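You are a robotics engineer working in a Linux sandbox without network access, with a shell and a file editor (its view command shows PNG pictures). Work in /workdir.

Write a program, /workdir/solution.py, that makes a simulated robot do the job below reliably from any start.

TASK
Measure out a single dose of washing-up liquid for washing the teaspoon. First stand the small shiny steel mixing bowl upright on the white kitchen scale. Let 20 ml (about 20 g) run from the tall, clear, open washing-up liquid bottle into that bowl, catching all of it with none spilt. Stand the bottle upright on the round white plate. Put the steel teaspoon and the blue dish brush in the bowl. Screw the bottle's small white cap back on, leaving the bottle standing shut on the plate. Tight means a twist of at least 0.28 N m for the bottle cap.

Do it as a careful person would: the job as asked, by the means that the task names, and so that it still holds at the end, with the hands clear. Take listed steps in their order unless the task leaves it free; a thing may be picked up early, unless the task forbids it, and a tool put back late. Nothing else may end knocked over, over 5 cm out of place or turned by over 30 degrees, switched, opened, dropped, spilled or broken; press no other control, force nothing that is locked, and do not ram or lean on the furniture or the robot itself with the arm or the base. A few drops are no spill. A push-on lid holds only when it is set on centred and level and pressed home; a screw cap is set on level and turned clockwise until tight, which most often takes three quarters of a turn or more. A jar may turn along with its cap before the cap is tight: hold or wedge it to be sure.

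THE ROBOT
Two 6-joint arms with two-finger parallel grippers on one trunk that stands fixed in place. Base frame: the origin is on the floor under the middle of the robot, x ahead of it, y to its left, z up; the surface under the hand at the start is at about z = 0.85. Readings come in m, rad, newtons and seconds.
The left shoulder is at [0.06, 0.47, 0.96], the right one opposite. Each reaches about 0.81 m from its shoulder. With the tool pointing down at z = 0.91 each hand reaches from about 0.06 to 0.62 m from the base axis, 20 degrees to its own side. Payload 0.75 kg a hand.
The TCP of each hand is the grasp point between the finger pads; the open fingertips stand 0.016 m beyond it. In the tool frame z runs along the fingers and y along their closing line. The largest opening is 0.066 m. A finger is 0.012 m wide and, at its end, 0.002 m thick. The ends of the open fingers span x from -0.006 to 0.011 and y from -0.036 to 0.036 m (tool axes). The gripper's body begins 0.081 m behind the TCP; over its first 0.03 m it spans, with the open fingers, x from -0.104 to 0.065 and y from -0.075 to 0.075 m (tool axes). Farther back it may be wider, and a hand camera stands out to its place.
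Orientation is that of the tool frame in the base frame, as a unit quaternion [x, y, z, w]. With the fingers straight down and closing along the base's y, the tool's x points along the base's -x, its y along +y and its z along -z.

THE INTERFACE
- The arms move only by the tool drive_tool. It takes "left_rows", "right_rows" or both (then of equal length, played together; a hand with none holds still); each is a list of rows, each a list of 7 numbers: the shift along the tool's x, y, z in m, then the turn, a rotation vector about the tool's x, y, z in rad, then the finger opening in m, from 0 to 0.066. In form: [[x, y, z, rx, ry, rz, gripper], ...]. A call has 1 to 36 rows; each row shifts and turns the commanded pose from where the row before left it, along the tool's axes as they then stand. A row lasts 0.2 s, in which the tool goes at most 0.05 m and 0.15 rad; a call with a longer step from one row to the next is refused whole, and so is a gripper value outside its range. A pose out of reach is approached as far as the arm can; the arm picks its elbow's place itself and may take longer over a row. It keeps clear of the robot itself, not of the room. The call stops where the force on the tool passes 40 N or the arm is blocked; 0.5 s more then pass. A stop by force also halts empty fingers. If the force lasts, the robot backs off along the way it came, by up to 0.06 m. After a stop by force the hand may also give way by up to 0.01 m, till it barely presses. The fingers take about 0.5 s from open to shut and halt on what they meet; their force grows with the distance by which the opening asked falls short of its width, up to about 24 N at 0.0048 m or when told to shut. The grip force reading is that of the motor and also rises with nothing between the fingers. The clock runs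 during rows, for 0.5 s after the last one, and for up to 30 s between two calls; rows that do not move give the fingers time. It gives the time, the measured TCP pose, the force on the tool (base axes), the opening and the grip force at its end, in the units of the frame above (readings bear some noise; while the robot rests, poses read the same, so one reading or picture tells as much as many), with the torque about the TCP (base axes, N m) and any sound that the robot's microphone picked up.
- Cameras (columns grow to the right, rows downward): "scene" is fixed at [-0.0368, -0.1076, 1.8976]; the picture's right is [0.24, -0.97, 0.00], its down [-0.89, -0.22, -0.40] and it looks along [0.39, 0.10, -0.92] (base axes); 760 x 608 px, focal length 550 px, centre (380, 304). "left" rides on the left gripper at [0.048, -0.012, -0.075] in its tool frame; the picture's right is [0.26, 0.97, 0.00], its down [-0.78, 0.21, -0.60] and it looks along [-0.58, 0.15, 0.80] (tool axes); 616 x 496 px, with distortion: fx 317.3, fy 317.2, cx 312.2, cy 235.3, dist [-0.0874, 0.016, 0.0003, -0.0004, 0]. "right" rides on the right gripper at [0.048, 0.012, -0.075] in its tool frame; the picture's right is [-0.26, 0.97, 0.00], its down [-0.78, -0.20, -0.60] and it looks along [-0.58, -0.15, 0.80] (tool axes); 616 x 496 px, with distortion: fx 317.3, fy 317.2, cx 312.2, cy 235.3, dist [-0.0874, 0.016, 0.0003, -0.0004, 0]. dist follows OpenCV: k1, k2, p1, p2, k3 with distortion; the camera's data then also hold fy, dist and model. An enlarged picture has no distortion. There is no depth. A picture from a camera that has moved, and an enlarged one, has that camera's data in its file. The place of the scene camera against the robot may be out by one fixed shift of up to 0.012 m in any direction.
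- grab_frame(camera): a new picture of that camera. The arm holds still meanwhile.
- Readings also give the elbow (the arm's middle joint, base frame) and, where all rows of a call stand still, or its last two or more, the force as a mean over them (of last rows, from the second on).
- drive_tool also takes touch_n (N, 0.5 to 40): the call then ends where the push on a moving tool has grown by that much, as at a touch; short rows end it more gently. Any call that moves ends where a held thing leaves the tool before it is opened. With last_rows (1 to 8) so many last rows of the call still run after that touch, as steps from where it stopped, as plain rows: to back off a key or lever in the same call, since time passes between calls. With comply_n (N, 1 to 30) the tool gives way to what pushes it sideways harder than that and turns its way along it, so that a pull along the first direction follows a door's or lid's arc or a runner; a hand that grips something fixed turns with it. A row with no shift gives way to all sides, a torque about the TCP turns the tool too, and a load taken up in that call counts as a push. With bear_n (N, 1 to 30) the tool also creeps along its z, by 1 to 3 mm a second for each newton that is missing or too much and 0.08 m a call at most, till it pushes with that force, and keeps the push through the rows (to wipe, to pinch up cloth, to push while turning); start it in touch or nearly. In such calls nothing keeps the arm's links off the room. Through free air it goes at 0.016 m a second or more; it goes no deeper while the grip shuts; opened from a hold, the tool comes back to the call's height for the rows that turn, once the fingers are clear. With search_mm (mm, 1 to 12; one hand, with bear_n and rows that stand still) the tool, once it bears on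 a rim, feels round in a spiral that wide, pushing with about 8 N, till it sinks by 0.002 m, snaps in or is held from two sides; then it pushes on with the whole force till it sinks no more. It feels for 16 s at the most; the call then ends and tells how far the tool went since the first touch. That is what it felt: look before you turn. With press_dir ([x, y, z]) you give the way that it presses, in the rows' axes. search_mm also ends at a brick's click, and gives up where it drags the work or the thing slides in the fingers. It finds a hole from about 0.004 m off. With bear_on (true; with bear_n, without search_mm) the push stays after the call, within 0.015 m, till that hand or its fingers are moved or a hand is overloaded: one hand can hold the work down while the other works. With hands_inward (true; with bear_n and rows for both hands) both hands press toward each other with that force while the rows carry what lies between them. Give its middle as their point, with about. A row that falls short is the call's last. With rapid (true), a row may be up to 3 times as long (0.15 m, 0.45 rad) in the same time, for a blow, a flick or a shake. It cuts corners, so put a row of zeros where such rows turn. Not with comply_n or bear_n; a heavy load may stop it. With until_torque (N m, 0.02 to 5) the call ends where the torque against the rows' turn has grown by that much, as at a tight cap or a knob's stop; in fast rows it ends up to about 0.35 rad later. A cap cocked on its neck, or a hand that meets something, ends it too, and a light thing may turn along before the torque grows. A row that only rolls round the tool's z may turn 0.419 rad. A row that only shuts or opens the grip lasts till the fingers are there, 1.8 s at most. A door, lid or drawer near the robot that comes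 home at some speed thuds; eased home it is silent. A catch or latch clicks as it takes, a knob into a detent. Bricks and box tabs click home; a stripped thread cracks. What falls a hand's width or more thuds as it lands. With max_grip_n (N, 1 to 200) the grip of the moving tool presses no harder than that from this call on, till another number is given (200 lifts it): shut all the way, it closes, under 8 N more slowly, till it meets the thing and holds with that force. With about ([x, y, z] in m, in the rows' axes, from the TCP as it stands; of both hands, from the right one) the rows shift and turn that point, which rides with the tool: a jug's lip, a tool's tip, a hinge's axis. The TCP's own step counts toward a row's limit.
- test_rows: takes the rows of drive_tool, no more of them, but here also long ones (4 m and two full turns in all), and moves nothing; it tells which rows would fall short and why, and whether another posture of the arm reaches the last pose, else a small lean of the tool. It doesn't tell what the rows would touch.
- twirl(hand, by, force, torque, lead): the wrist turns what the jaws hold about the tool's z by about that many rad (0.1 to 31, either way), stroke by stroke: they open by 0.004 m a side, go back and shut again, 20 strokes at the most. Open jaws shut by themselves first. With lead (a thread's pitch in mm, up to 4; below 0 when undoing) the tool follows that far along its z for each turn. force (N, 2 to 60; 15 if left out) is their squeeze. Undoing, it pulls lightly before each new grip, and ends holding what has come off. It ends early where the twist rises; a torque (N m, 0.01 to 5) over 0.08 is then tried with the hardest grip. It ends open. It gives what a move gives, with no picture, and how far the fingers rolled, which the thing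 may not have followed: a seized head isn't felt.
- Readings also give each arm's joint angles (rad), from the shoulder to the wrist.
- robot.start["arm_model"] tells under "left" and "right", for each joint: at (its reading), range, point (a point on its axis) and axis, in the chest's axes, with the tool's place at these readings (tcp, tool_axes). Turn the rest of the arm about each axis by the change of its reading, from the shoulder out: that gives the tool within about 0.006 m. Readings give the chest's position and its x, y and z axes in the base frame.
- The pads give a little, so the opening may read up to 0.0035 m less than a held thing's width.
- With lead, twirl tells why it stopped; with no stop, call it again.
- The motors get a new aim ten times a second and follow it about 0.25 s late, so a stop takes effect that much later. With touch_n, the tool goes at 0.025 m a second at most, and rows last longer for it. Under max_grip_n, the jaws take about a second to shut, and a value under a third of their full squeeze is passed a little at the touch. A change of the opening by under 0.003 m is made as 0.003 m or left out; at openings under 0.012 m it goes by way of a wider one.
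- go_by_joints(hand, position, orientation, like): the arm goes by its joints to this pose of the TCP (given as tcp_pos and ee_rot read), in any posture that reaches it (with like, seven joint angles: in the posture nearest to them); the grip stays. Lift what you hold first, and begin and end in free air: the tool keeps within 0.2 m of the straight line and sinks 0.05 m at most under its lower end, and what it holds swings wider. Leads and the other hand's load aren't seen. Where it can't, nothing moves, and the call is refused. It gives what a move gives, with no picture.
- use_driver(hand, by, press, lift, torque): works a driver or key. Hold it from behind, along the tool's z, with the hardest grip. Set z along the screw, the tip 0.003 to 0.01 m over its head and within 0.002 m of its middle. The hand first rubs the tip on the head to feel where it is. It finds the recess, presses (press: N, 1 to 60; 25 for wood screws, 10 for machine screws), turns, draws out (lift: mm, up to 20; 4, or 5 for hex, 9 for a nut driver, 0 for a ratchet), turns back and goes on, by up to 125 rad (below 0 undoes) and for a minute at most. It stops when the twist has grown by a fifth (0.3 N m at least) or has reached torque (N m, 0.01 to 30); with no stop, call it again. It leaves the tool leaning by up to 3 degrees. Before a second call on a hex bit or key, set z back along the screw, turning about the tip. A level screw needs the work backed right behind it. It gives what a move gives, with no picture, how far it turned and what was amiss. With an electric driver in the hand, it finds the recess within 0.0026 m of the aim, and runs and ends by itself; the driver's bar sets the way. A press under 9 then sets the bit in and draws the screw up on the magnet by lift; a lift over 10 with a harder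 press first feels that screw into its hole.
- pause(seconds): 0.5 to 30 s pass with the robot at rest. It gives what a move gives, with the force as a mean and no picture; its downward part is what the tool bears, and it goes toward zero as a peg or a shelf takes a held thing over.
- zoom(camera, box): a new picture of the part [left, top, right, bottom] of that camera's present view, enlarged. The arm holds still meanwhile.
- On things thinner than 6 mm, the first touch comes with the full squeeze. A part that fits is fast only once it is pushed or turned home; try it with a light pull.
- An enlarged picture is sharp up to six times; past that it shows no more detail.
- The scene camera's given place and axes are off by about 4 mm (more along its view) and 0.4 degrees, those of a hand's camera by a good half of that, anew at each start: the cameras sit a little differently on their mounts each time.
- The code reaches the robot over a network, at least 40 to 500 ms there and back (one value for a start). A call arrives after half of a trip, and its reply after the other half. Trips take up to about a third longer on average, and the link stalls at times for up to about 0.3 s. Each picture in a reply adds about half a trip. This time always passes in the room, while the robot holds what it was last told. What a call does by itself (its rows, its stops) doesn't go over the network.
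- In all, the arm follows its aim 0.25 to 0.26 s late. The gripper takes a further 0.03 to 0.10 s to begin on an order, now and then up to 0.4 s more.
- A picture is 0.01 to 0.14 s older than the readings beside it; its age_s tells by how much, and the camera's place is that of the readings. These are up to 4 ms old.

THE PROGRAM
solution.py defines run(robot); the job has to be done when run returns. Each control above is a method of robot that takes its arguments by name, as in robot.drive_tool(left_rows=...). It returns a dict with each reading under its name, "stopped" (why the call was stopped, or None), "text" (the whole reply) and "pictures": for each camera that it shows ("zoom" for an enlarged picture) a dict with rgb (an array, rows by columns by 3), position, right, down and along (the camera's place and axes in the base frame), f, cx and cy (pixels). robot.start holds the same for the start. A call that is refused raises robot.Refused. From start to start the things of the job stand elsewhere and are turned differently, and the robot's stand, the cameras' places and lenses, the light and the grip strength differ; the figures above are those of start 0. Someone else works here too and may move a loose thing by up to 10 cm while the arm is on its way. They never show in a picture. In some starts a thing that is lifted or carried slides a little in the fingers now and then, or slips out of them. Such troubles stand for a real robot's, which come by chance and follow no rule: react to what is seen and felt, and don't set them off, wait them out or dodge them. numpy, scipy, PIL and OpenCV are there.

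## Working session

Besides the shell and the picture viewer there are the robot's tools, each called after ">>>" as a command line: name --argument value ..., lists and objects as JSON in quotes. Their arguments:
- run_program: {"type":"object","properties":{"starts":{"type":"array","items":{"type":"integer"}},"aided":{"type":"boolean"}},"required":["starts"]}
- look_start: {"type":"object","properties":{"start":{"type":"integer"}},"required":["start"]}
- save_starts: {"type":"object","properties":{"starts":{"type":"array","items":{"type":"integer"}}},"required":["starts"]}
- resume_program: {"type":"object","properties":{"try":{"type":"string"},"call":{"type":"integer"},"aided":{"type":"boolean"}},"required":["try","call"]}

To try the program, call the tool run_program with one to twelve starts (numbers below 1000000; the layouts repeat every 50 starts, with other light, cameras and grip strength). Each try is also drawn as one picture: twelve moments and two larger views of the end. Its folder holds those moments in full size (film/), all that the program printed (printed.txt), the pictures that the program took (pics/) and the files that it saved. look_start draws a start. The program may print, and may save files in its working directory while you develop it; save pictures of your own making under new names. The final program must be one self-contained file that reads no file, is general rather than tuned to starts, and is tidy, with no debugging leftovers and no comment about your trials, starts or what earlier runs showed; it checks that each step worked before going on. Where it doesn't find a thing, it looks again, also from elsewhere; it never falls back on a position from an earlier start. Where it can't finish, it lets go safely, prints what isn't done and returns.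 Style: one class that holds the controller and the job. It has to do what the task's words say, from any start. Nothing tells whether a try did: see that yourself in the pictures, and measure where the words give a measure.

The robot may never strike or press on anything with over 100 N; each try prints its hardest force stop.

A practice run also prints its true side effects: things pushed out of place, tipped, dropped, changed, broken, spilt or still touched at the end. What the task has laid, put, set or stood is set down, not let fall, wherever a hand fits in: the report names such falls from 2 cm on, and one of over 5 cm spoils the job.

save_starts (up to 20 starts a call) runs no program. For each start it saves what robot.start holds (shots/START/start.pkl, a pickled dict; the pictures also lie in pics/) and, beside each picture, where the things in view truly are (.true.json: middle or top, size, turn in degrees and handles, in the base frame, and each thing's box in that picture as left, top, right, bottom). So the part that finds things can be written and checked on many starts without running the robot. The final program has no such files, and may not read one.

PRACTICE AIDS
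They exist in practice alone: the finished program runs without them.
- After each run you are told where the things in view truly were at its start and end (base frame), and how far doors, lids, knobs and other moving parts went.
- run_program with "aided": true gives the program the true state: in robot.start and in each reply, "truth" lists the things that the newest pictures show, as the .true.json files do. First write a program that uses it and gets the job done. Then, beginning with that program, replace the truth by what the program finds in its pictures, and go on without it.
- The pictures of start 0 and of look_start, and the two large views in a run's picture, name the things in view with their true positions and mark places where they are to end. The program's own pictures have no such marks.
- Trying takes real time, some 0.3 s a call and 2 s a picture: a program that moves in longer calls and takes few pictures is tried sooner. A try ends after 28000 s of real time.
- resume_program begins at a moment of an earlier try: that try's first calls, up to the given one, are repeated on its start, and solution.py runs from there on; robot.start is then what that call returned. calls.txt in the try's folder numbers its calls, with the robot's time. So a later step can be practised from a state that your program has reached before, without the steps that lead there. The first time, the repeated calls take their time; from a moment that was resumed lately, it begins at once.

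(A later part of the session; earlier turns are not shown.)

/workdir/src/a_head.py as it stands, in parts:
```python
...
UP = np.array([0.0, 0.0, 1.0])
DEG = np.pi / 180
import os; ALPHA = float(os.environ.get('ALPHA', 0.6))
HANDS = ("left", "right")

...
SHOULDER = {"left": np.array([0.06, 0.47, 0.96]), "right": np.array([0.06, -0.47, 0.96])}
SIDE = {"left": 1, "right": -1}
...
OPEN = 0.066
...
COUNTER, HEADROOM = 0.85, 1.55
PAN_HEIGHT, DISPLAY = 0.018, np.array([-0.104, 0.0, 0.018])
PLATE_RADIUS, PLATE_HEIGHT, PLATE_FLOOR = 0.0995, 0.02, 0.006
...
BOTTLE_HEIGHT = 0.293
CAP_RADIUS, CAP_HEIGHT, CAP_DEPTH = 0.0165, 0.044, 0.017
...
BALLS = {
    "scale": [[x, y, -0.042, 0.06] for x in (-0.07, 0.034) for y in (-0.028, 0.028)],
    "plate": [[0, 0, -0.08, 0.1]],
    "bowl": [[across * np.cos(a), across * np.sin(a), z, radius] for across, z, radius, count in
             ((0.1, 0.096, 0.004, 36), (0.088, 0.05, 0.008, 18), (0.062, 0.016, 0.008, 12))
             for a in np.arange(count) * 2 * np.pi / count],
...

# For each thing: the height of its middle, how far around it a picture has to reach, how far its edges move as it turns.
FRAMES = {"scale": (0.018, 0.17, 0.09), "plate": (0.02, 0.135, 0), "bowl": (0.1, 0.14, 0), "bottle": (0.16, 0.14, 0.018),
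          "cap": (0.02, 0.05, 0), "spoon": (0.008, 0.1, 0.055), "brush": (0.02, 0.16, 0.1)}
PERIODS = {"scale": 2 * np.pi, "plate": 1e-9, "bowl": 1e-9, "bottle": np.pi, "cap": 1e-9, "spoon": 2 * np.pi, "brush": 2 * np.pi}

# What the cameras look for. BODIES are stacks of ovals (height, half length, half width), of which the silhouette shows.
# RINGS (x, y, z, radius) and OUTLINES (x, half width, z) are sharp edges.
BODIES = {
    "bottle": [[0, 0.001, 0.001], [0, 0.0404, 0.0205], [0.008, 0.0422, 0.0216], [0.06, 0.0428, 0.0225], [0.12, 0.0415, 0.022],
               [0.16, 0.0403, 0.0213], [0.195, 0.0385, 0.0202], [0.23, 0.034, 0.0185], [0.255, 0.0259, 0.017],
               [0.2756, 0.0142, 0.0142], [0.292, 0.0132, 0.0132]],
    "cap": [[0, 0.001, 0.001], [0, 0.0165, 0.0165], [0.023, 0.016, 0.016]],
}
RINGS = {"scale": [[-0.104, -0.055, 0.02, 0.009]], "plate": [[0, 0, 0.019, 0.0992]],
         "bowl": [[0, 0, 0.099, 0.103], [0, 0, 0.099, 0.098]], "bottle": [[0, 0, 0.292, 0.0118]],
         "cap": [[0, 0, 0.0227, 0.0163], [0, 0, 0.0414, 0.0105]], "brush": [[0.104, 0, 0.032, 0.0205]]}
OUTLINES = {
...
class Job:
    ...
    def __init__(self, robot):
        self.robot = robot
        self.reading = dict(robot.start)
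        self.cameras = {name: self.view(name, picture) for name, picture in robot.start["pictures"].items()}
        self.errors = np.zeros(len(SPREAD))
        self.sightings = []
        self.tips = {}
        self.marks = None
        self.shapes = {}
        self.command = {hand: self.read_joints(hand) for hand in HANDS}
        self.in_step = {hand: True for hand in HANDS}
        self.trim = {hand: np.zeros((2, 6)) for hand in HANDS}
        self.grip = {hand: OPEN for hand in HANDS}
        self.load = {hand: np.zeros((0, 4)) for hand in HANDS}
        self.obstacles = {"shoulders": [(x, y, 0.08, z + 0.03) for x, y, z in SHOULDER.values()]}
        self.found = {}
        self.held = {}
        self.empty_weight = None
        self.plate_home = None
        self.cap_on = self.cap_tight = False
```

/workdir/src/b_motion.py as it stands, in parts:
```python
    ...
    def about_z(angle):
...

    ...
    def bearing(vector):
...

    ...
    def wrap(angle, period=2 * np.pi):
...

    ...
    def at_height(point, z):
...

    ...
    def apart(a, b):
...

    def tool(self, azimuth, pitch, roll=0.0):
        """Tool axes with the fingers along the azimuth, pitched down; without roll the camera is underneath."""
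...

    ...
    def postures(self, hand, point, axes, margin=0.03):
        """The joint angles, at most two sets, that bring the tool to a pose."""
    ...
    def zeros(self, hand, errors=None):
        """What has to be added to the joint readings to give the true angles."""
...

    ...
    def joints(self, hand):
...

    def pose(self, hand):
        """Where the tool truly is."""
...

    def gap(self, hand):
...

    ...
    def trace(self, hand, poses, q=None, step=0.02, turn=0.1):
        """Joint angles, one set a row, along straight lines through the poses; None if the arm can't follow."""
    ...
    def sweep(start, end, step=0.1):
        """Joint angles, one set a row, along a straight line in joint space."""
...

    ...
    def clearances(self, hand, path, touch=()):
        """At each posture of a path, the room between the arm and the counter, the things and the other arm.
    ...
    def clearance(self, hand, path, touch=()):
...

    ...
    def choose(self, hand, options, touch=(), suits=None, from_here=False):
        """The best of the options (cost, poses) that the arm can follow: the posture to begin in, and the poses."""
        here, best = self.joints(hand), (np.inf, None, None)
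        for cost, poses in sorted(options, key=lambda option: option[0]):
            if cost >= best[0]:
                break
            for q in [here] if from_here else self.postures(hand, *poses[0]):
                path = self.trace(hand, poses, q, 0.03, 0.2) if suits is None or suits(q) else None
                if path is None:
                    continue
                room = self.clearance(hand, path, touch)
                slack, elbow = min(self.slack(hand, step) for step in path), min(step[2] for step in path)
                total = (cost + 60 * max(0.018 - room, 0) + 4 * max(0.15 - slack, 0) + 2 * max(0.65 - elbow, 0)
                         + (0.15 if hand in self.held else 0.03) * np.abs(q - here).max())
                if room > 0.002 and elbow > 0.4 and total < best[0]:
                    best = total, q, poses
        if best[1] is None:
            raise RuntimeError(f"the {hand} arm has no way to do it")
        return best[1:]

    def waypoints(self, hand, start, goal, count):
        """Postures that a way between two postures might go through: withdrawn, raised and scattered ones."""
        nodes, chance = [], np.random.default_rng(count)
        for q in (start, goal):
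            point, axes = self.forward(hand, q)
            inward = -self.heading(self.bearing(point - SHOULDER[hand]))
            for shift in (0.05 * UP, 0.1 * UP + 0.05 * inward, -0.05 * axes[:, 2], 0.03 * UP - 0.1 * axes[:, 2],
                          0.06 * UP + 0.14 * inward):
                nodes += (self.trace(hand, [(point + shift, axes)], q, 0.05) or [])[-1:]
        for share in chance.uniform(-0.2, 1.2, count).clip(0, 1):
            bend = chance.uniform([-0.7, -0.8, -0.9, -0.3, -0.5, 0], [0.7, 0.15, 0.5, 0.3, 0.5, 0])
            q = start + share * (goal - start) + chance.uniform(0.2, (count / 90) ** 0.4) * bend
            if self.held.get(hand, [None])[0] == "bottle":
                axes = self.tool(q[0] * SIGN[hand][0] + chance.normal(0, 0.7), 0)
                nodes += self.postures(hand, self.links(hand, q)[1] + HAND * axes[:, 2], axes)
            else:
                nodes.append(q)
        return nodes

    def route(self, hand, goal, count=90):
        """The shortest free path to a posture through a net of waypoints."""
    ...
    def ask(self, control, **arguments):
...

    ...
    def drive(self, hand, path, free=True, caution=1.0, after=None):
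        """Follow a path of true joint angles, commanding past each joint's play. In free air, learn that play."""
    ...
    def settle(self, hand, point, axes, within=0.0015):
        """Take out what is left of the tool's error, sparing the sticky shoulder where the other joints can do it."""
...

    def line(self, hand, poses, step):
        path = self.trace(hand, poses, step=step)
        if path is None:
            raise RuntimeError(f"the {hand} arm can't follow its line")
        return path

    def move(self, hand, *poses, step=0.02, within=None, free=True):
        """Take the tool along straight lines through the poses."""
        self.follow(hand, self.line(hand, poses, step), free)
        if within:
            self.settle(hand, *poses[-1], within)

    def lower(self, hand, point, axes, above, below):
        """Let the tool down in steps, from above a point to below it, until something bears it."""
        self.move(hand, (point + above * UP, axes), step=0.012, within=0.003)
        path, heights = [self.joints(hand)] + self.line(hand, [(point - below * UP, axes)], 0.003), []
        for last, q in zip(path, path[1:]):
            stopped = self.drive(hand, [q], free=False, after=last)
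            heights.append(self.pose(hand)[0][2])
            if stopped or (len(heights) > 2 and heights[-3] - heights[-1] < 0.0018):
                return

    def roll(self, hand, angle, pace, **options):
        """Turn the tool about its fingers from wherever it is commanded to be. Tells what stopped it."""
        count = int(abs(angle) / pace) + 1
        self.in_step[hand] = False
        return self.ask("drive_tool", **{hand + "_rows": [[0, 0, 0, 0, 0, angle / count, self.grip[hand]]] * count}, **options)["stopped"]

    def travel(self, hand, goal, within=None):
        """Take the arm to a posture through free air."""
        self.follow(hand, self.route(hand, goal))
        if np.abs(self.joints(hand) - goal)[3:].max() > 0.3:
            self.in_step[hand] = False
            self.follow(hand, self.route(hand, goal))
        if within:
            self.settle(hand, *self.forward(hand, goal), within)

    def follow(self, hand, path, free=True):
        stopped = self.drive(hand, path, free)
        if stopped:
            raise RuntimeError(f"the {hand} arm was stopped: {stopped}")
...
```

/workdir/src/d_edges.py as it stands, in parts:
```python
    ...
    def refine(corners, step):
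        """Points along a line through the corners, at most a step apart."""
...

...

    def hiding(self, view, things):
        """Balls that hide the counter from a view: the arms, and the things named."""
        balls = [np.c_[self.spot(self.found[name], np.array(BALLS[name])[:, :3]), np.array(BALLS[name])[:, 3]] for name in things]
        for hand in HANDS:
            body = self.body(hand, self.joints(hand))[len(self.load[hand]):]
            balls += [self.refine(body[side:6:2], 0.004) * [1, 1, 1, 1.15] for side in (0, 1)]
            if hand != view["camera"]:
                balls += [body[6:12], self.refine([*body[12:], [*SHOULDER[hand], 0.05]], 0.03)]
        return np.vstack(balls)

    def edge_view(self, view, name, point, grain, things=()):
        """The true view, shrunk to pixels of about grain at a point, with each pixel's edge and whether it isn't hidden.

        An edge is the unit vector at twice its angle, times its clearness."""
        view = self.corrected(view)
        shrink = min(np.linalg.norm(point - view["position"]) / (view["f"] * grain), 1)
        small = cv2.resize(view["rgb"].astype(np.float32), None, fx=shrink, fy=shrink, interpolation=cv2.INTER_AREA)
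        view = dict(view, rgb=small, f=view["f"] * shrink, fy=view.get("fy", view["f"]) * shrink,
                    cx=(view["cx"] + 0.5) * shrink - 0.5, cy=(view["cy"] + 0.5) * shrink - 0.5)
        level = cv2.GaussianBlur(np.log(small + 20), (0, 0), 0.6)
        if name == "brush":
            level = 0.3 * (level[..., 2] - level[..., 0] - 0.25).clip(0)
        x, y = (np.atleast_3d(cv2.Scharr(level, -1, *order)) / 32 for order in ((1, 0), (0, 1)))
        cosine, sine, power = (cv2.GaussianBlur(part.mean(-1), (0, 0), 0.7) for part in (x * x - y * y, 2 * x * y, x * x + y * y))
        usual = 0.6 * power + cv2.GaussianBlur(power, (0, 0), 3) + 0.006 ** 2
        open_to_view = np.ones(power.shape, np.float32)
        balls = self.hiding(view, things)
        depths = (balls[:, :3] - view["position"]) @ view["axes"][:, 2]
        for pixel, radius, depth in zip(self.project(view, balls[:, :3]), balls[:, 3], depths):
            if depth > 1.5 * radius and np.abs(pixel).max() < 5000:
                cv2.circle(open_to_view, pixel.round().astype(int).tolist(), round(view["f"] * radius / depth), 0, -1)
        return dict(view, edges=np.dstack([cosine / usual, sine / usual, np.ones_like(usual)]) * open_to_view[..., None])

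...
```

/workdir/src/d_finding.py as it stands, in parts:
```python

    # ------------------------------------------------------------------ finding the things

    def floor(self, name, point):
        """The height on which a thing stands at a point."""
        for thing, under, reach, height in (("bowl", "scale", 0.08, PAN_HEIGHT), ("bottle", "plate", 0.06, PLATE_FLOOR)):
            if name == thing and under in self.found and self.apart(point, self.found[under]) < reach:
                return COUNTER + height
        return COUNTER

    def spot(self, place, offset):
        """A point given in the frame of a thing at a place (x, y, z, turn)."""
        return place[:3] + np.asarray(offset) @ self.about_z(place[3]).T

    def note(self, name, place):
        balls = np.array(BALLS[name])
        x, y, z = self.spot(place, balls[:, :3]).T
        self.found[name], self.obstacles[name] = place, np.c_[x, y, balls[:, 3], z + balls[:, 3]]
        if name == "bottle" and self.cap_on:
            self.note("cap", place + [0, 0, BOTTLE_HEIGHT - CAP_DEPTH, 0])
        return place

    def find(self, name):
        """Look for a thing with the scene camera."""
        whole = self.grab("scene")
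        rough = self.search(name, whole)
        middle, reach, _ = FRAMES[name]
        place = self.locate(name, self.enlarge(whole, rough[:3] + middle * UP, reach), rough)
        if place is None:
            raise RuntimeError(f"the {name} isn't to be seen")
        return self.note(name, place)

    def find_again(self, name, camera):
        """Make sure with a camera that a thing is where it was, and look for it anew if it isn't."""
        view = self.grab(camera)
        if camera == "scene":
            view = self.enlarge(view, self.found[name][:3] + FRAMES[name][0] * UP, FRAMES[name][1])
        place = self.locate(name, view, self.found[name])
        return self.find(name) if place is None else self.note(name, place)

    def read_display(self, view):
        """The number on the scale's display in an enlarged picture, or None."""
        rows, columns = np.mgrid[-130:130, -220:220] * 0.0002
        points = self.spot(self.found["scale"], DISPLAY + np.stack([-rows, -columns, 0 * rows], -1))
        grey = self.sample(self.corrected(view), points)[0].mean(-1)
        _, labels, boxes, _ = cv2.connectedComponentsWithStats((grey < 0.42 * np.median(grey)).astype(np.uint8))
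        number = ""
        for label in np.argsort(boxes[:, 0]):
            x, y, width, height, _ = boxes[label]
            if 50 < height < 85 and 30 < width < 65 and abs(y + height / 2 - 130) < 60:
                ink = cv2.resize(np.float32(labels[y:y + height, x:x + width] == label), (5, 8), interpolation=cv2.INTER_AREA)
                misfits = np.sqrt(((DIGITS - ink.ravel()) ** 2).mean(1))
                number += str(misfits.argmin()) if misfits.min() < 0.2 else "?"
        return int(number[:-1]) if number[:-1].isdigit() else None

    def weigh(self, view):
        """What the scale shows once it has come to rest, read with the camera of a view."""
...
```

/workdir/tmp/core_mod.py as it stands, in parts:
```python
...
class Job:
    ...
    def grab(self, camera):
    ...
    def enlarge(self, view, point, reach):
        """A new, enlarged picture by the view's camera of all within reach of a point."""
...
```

```bash
cd /workdir && cp -r src tmp/src_before_rewrite && python3 - <<'E'
import re
p='src/a_head.py'; s=open(p).read()
s=s.replace("import os; ALPHA = float(os.environ.get('ALPHA', 0.6))\n","")
old=s[s.index("# For each thing: the height of its middle"):s.index("# What the cameras look for.")]
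new='''# For each thing: the height of its middle, how far around it a picture has to reach, how far its edges move as it turns.
FRAMES = {"scale": (0.018, 0.17, 0.09), "plate": (0.02, 0.135, 0), "bowl": (0.1, 0.14, 0), "bottle": (0.16, 0.14, 0.018),
          "cap": (0.02, 0.05, 0), "spoon": (0.008, 0.1, 0.055), "brush": (0.02, 0.16, 0.1)}
# The turn after which it looks the same, the grain at which it is searched for, and the fit that makes it certain.
PERIODS = {"scale": 2 * np.pi, "plate": 1e-9, "bowl": 1e-9, "bottle": np.pi, "cap": 1e-9, "spoon": 2 * np.pi, "brush": 2 * np.pi}
GRAINS = {"scale": 0.003, "plate": 0.004, "bowl": 0.003, "bottle": 0.002, "cap": 0.0017, "spoon": 0.002, "brush": 0.004}
CERTAIN = {"scale": 0.5, "plate": 0.42, "bowl": 0.32, "bottle": 0.38, "cap": 0.48, "spoon": 0.43, "brush": 0.4}
# The finger gaps between which it is held.
GAPS = {"bowl": (0.0015, 0.016), "bottle": (0.032, 0.047), "neck": (0.007, 0.032), "cap": (0.026, 0.036),
        "spoon": (0.001, 0.014), "brush": (0.008, 0.028)}

'''
s=s.replace(old,new)
s=s.replace('''"bottle": [[0, 0, 0.292, 0.0118]],
         "cap"''','''"bottle": [[0, 0, 0.292, 0.0118]], "mouth": [[0, 0, 0, 0.0124]],
         "cap"''')
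s=s.replace('''        self.held = {}
        self.empty_weight = None
        self.plate_home = None
        self.cap_on = self.cap_tight = False
''','''        self.held = {}
        self.taken_at = {}
        self.empty_weight = self.weight = self.plate_home = self.cap_seat = None
        self.cap_tight = False
''')
open(p,'w').write(s)

p='src/b_motion.py'; s=open(p).read()
s=s.replace("2 * max(0.65 - elbow, 0)","3 * max(0.85 - elbow, 0)")
old=s[s.index("    def line(self, hand, poses, step):"):]
new='''    def line(self, hand, poses, step):
        path = self.trace(hand, poses, step=step)
        if path is None:
            raise RuntimeError(f"the {hand} arm can't follow its line")
        return path

    def follow(self, hand, path, free=True, after=None):
        """Drive along a path, and tell whether that went in one go.

        A nearly straight arm reads its joints' friction as a great force, so there it goes on after a stop by force."""
        for stops in range(6):
            stopped = self.drive(hand, path, free, after=after)
            if not stopped:
                return stops == 0
            q = self.joints(hand)
            if "force" not in stopped or q[2] > 0.95:
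                break
            nearest = np.abs(path - q).max(1).argmin()
            path, after = self.sweep(q, path[nearest], 0.02) + path[nearest + 1:], None
        raise RuntimeError(f"the {hand} arm was {stopped}")

    def move(self, hand, *poses, step=0.012, within=None, free=True):
        """Take the tool along straight lines through the poses."""
        self.follow(hand, self.line(hand, poses, step), free)
        if within:
            self.settle(hand, *poses[-1], within)

    def lower(self, hand, point, axes, above, below):
        """Let the tool down in steps, from above a point to below it, until something bears it."""
        self.move(hand, (point + above * UP, axes), within=0.003)
        path, heights = [self.joints(hand)] + self.line(hand, [(point - below * UP, axes)], 0.003), []
        for last, q in zip(path, path[1:]):
            if not self.follow(hand, [q], False, last):
                heights = []
            heights.append(self.pose(hand)[0][2])
            if len(heights) > 2 and heights[-3] - heights[-1] < 0.0018:
                return

    def roll(self, hand, angle, **options):
        """Turn the tool about its fingers from wherever it is commanded to be."""
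        count = int(abs(angle) / 0.1) + 1
        self.in_step[hand] = False
        self.ask("drive_tool", **{hand + "_rows": [[0, 0, 0, 0, 0, angle / count, self.grip[hand]]] * count}, **options)

    def travel(self, hand, goal):
        """Take the arm to a posture through free air."""
        self.follow(hand, self.route(hand, goal))
        if np.abs(self.joints(hand) - goal)[3:].max() > 0.3:
            self.in_step[hand] = False
            self.follow(hand, self.route(hand, goal))

    def fingers(self, hand, opening):
        self.grip[hand] = float(np.clip(opening, 0, OPEN))
        self.ask("drive_tool", **{hand + "_rows": [[0, 0, 0, 0, 0, 0, self.grip[hand]]] * 2})

    def park(self, hand):
        """Hold the hand beside its shoulder, out of the scene camera's way."""
        point = np.array([0.2, 0.63 * SIDE[hand], 1.16])
        goal = self.postures(hand, point, self.tool(0.85 * SIDE[hand], 90 * DEG))[0]
        if np.abs(self.joints(hand) - goal).max() > 0.15:
            self.travel(hand, goal)
'''
s=s.replace(old,new)
open(p,'w').write(s)

p='src/d_edges.py'; s=open(p).read()
old=s[s.index("    def hiding(self, view, things):"):s.index("        \"\"\"The true view, shrunk")]
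new='''    def hiding(self, view, name, point):
        """Balls that may hide a thing at a point from a view: the arms, what they hold and the things that stand higher."""
        posts = np.vstack([np.zeros((0, 4))] + [self.obstacles[other] for other in BALLS if other in self.obstacles and other != name])
        posts = posts[posts[:, 3] > point[2] + 0.002]
        balls = [np.c_[posts[:, [0, 1, 3]], np.maximum(posts[:, 2], 0.012)]]
        for hand in HANDS:
            load, body = np.split(self.body(hand, self.joints(hand)), [len(self.load[hand])])
            balls += [self.refine(body[side:6:2], 0.004) * [1, 1, 1, 1.15] for side in (0, 1)]
            if hand != view["camera"]:
                balls += [body[6:12], self.refine([*body[12:], [*SHOULDER[hand], 0.05]], 0.03)]
            if hand in self.held and self.held[hand][0] != name:
                balls.append(load)
        return np.vstack(balls)

    def edge_view(self, view, name, point, grain):
'''
s=s.replace(old,new)
s=s.replace("self.hiding(view, things)","self.hiding(view, name, point)").replace("ALPHA","0.6")
open(p,'w').write(s)

p='src/d_finding.py'; s=open(p).read()
disp=s[s.index("    def read_display(self, view):"):s.index("    def weigh(self, view):")]
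new='''
    # ------------------------------------------------------------------ finding the things

    def floor(self, name, point):
        """The height on which a thing stands at a point."""
        for thing, under, reach, height in (("bowl", "scale", 0.08, PAN_HEIGHT), ("bottle", "plate", 0.06, PLATE_FLOOR),
                                            ("cap", "bottle", 0.025, BOTTLE_HEIGHT - CAP_DEPTH)):
            if name == thing and under in self.obstacles and self.apart(point, self.found[under]) < reach:
                return self.found[under][2] + height
        return COUNTER

    def spot(self, place, offset):
        """A point given in the frame of a thing at a place (x, y, z, turn)."""
        return place[:3] + np.asarray(offset) @ self.about_z(place[3]).T

    def note(self, name, place):
        balls = np.array(BALLS[name])
        x, y, z = self.spot(place, balls[:, :3]).T
        self.found[name], self.obstacles[name] = place, np.c_[x, y, balls[:, 3], z + balls[:, 3]]
        if name == "bottle" and self.cap_seat is not None:
            self.note("cap", place + [0, 0, BOTTLE_HEIGHT - CAP_DEPTH, 0])
        return place

    def locate(self, name, view, near):
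        """The fit and the place of a thing near a rough place, in a view or, from afar, in an enlarged one."""
        middle, frame, lever = FRAMES[name]
        place = np.r_[near[:2], self.floor(name, near), near[3]]
        centre, reach, swing, expected = place[:3] + middle * UP, 0.016, 0.3, place
        if np.linalg.norm(centre - view["position"]) > 0.001 * view["f"]:
            view, swing, expected = self.enlarge(view, centre, frame), np.pi if name == "bottle" else swing, None
        for grain in (0.001, 0.0005) if name == "spoon" else (0.0015, 0.0006):
            fit, place = self.match(name, self.edge_view(view, name, centre, grain), place, reach, swing, 0.8 * grain, expected)
            reach, swing = 1.5 * grain, 1.5 * grain / max(lever, 0.001)
        return fit, place

    def search(self, name, camera):
        """The fit and the place of the best match for a thing anywhere on the counter, in a new picture."""
        view, swing = self.grab(camera), 0.1 if name == "scale" else np.pi
        edges = self.edge_view(view, name, np.array([0.48, view["position"][1], COUNTER + FRAMES[name][0]]), GRAINS[name])
        tiles = itertools.product(np.arange(0.28, 0.7, 0.13), np.arange(-0.69, 0.5, 0.13))
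        likely = [self.match(name, edges, np.array([x, y, COUNTER, 0]), 0.065, swing, 1.5 * GRAINS[name]) for x, y in tiles]
        best = (-np.inf, None)
        for _, place in sorted(likely, key=lambda match: -match[0])[:5]:
            best = max(best, self.locate(name, view, place), key=lambda match: match[0])
            if best[0] > CERTAIN[name] + 0.12:
                break
        return best

    def lookouts(self, hand, aim):
        """Poses from which a hand's camera has a wide, free view of the counter around a point."""
        for swing, pitch, far in itertools.product((0, -0.5, 0.5), (90, 75, 60, 45), (0.38, 0.3)):
            axes = self.tool(self.bearing(aim - SHOULDER[hand]) + swing, pitch * DEG)
            yield abs(swing) + 0.01 * (90 - pitch) - 4 * (far - 0.38), [(aim - axes @ [-0.04, 0, far], axes)]

    def looks(self, name, cameras):
        """One look for a thing after another: where it was, all over the counter, with the free arms aside, from their hands."""
        for camera in cameras if name in self.found else ():
            yield self.locate(name, self.cameras[camera] if camera == "scene" else self.grab(camera), self.found[name])
        yield self.search(name, "scene")
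        hands = [hand for hand in HANDS if self.grip[hand] > 0]
        for hand in hands:
            self.park(hand)
        yield self.search(name, "scene")
        last = self.at_height(self.found.get(name, self.found.get("bottle", [0.5, 0])), COUNTER)
        aims = [last] + [np.array([x, y, COUNTER]) for x in (0.36, 0.56) for y in (-0.55, -0.25, 0.05, 0.35)]
        for aim in sorted(aims, key=lambda aim: self.apart(aim, last))[:5] if hands and self.sightings else ():
            hand = min(hands, key=lambda hand: self.apart(aim, SHOULDER[hand]))
            if self.can(hand, self.lookouts(hand, aim)):
                self.travel(hand, self.choose(hand, self.lookouts(hand, aim))[0])
                match = self.search(name, hand)
                self.park(hand)
                yield match

    def find(self, name, cameras=("scene",)):
        """The place (x, y, z, turn) of a thing as it is seen now."""
        for fit, place in self.looks(name, cameras):
            if fit > CERTAIN[name]:
                return self.note(name, place)
        raise RuntimeError(f"the {name} isn't to be seen")

    def find_held_cap(self):
        """Where the middle of the cap's lower edge lies in the frame of the right tool, which points down."""
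        view = self.grab("right")
        point, axes = self.pose("right")
        edges = self.edge_view(view, "cap", point, 0.0004)
        across, depths = np.arange(-0.012, 0.0121, 0.0003), np.arange(0.012, 0.031, 0.0005)
        fits = np.array([self.fits("cap", edges, np.r_[point + depth * axes[:, 2], 0], np.outer(across, axes[:2, 0])) for depth in depths])
        if fits.max() < 0.2:
            raise RuntimeError("the cap isn't to be seen in the hand")
        row, column = np.unravel_index(fits.argmax(), fits.shape)
        return np.array([across[column], 0, depths[row]])

    def find_mouth(self, rough, axes):
        """Hold the cap beside the bottle's mouth at two places, and find that faint ring in both of the hand's pictures."""
        ticks = np.arange(-0.008, 0.0081, 0.0003)
        shifts = np.stack(np.meshgrid(ticks, ticks), -1).reshape(-1, 2)
        fits = -0.04 * np.log1p((shifts ** 2).sum(1) / 0.004 ** 2)
        for side in (-0.012, 0.012):
            self.move("right", (rough + 0.018 * UP - axes @ (self.held["right"][1] + [0.03, side, 0]), axes))
            view = self.enlarge(self.grab("right"), rough, 0.04)
            fits += self.fits("mouth", self.edge_view(view, "mouth", rough + 0.01 * UP, 0.0005), np.r_[rough, 0], shifts) / 2
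        return rough + [*shifts[fits.argmax()], 0]

''' + disp + '''    def weigh(self, view, last=None):
        """What the scale shows once it has come to rest, read with the camera of a view."""
        for _ in range(8):
            weight = self.read_display(self.enlarge(view, self.spot(self.found["scale"], DISPLAY), 0.04))
            if weight is not None and weight == last:
                return weight
            last = weight
            self.ask("pause", seconds=2)
        raise RuntimeError("the scale can't be read")
'''
open(p,'w').write(new)

p='src/b_motion.py'; s=open(p).read()
s=s.replace('''    def waypoints(self, hand, start, goal, count):''','''    def can(self, hand, options, *more):
        """Whether the arm can follow one of the options."""
        try:
            return bool(self.choose(hand, options, *more))
        except RuntimeError:
            return False

    def waypoints(self, hand, start, goal, count):''')
open(p,'w').write(s)
E
cat > src/e_handling.py <<'E'

    # ------------------------------------------------------------------ taking and putting

    def tip_depth(self, axes, opening):
        """How far the lowest corner of the fingertips lies under the TCP."""
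        corners = np.array([[x, side * (opening / 2 + 0.002), 0.016] for x in (-0.006, 0.011) for side in (-1, 1)])
        return -(corners @ axes[2]).min()

    def approach(self, hand, name, plans, touch=(), suits=None):
        """Bring the hand to the start of the best plan for a thing, and make sure of the thing's place. Gives the plan's poses."""
        cameras = ("scene", hand) if name == "bottle" or hand in self.held else (hand, "scene")
        for _ in range(4):
            planned = self.found[name]
            q, poses = self.choose(hand, plans(planned), (name, "counter", *touch), suits)
            self.travel(hand, q)
            seen = self.find(name, cameras)
            turned = self.wrap(seen[3] - planned[3], PERIODS[name])
            if self.apart(seen, planned) < 0.008 and abs(turned) < 0.12:
                if np.abs(self.joints(hand) - q).max() > 0.15:
                    self.travel(hand, q)
                turn = self.about_z(turned)
                return [(seen[:3] + turn @ (point - planned[:3]), turn @ axes) for point, axes in poses]
        raise RuntimeError(f"the {name} doesn't stay where it is seen")

    def check_grip(self, hand, name):
        if not GAPS[name][0] < self.gap(hand) < GAPS[name][1]:
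            raise RuntimeError(f"the {name} isn't held")

    def grasp(self, hand, name):
        self.fingers(hand, 0)
        self.check_grip(hand, name)

    def lift(self, hand, name, height):
        """Shut the fingers on a thing and raise it."""
        self.taken_at[name] = point, axes = self.pose(hand)
        self.grasp(hand, name)
        place, balls = self.found[name], np.array(BALLS[name])
        self.held[hand] = name, axes.T @ (place[:3] - point), axes.T @ self.about_z(place[3])
        self.load[hand] = np.c_[(self.spot(place, balls[:, :3]) - point) @ axes, balls[:, 3]]
        del self.obstacles[name]
        self.move(hand, (point + height * UP, axes), free=False)
        self.check_grip(hand, name)

    def holding_at(self, hand, point, yaw):
        """The tool's pose that has the held thing standing at a point, turned by yaw."""
        _, offset, turn = self.held[hand]
        axes = self.about_z(yaw) @ turn.T
        return point - axes @ offset, axes

    def part_with(self, hand):
        """Stop counting the held thing as part of the hand, and note where it is left."""
        name, offset, turn = self.held.pop(hand)
        point, axes = self.pose(hand)
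        point, self.load[hand] = point + axes @ offset, np.zeros((0, 4))
        self.note(name, np.r_[point[:2], self.floor(name, point), self.bearing(axes @ turn[:, 0])])

    def let_go(self, hand, *shifts):
        """Open the fingers and take the hand away by the first of the shifts that is free, or else by the freest."""
        if hand in self.held:
            self.part_with(hand)
        self.fingers(hand, self.gap(hand) + 0.035)
        point, axes = self.pose(hand)
        paths = [path for path in (self.trace(hand, [(point + shift, axes)], step=0.012) for shift in shifts) if path]
        rooms = [self.clearances(hand, path, [*self.found, "counter"]).clip(None, 0.01).mean() for path in paths]
        if paths:
            self.follow(hand, paths[np.argmax(rooms - 0.001 * np.arange(len(paths)))], free=False)

    def put_back(self, hand):
        """Set the held thing down where it was taken."""
        name = self.held[hand][0]
        point, axes = self.taken_at[name]
        self.travel(hand, self.choose(hand, [(0, [(point + 0.04 * UP, axes), (point, axes)])], ["counter"])[0])
        self.lower(hand, point, axes, 0.02, 0.004)

    def clear(self, hand):
        """After a mishap: put back or let go of what a hand holds, and take the hand away."""
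        if hand in self.held:
            self.fingers(hand, 0)
            if self.gap(hand) > 0.001:
                self.put_back(hand)
        if self.grip[hand] == 0 or self.clearance(hand, [self.joints(hand)]) < 0.02:
            back = -self.pose(hand)[1][:, 2]
            self.let_go(hand, 0.085 * back, 0.045 * back, 0.06 * UP, 0.02 * UP)
        self.grip[hand] = OPEN
        self.park(hand)
E
```

```text
(no output)
```

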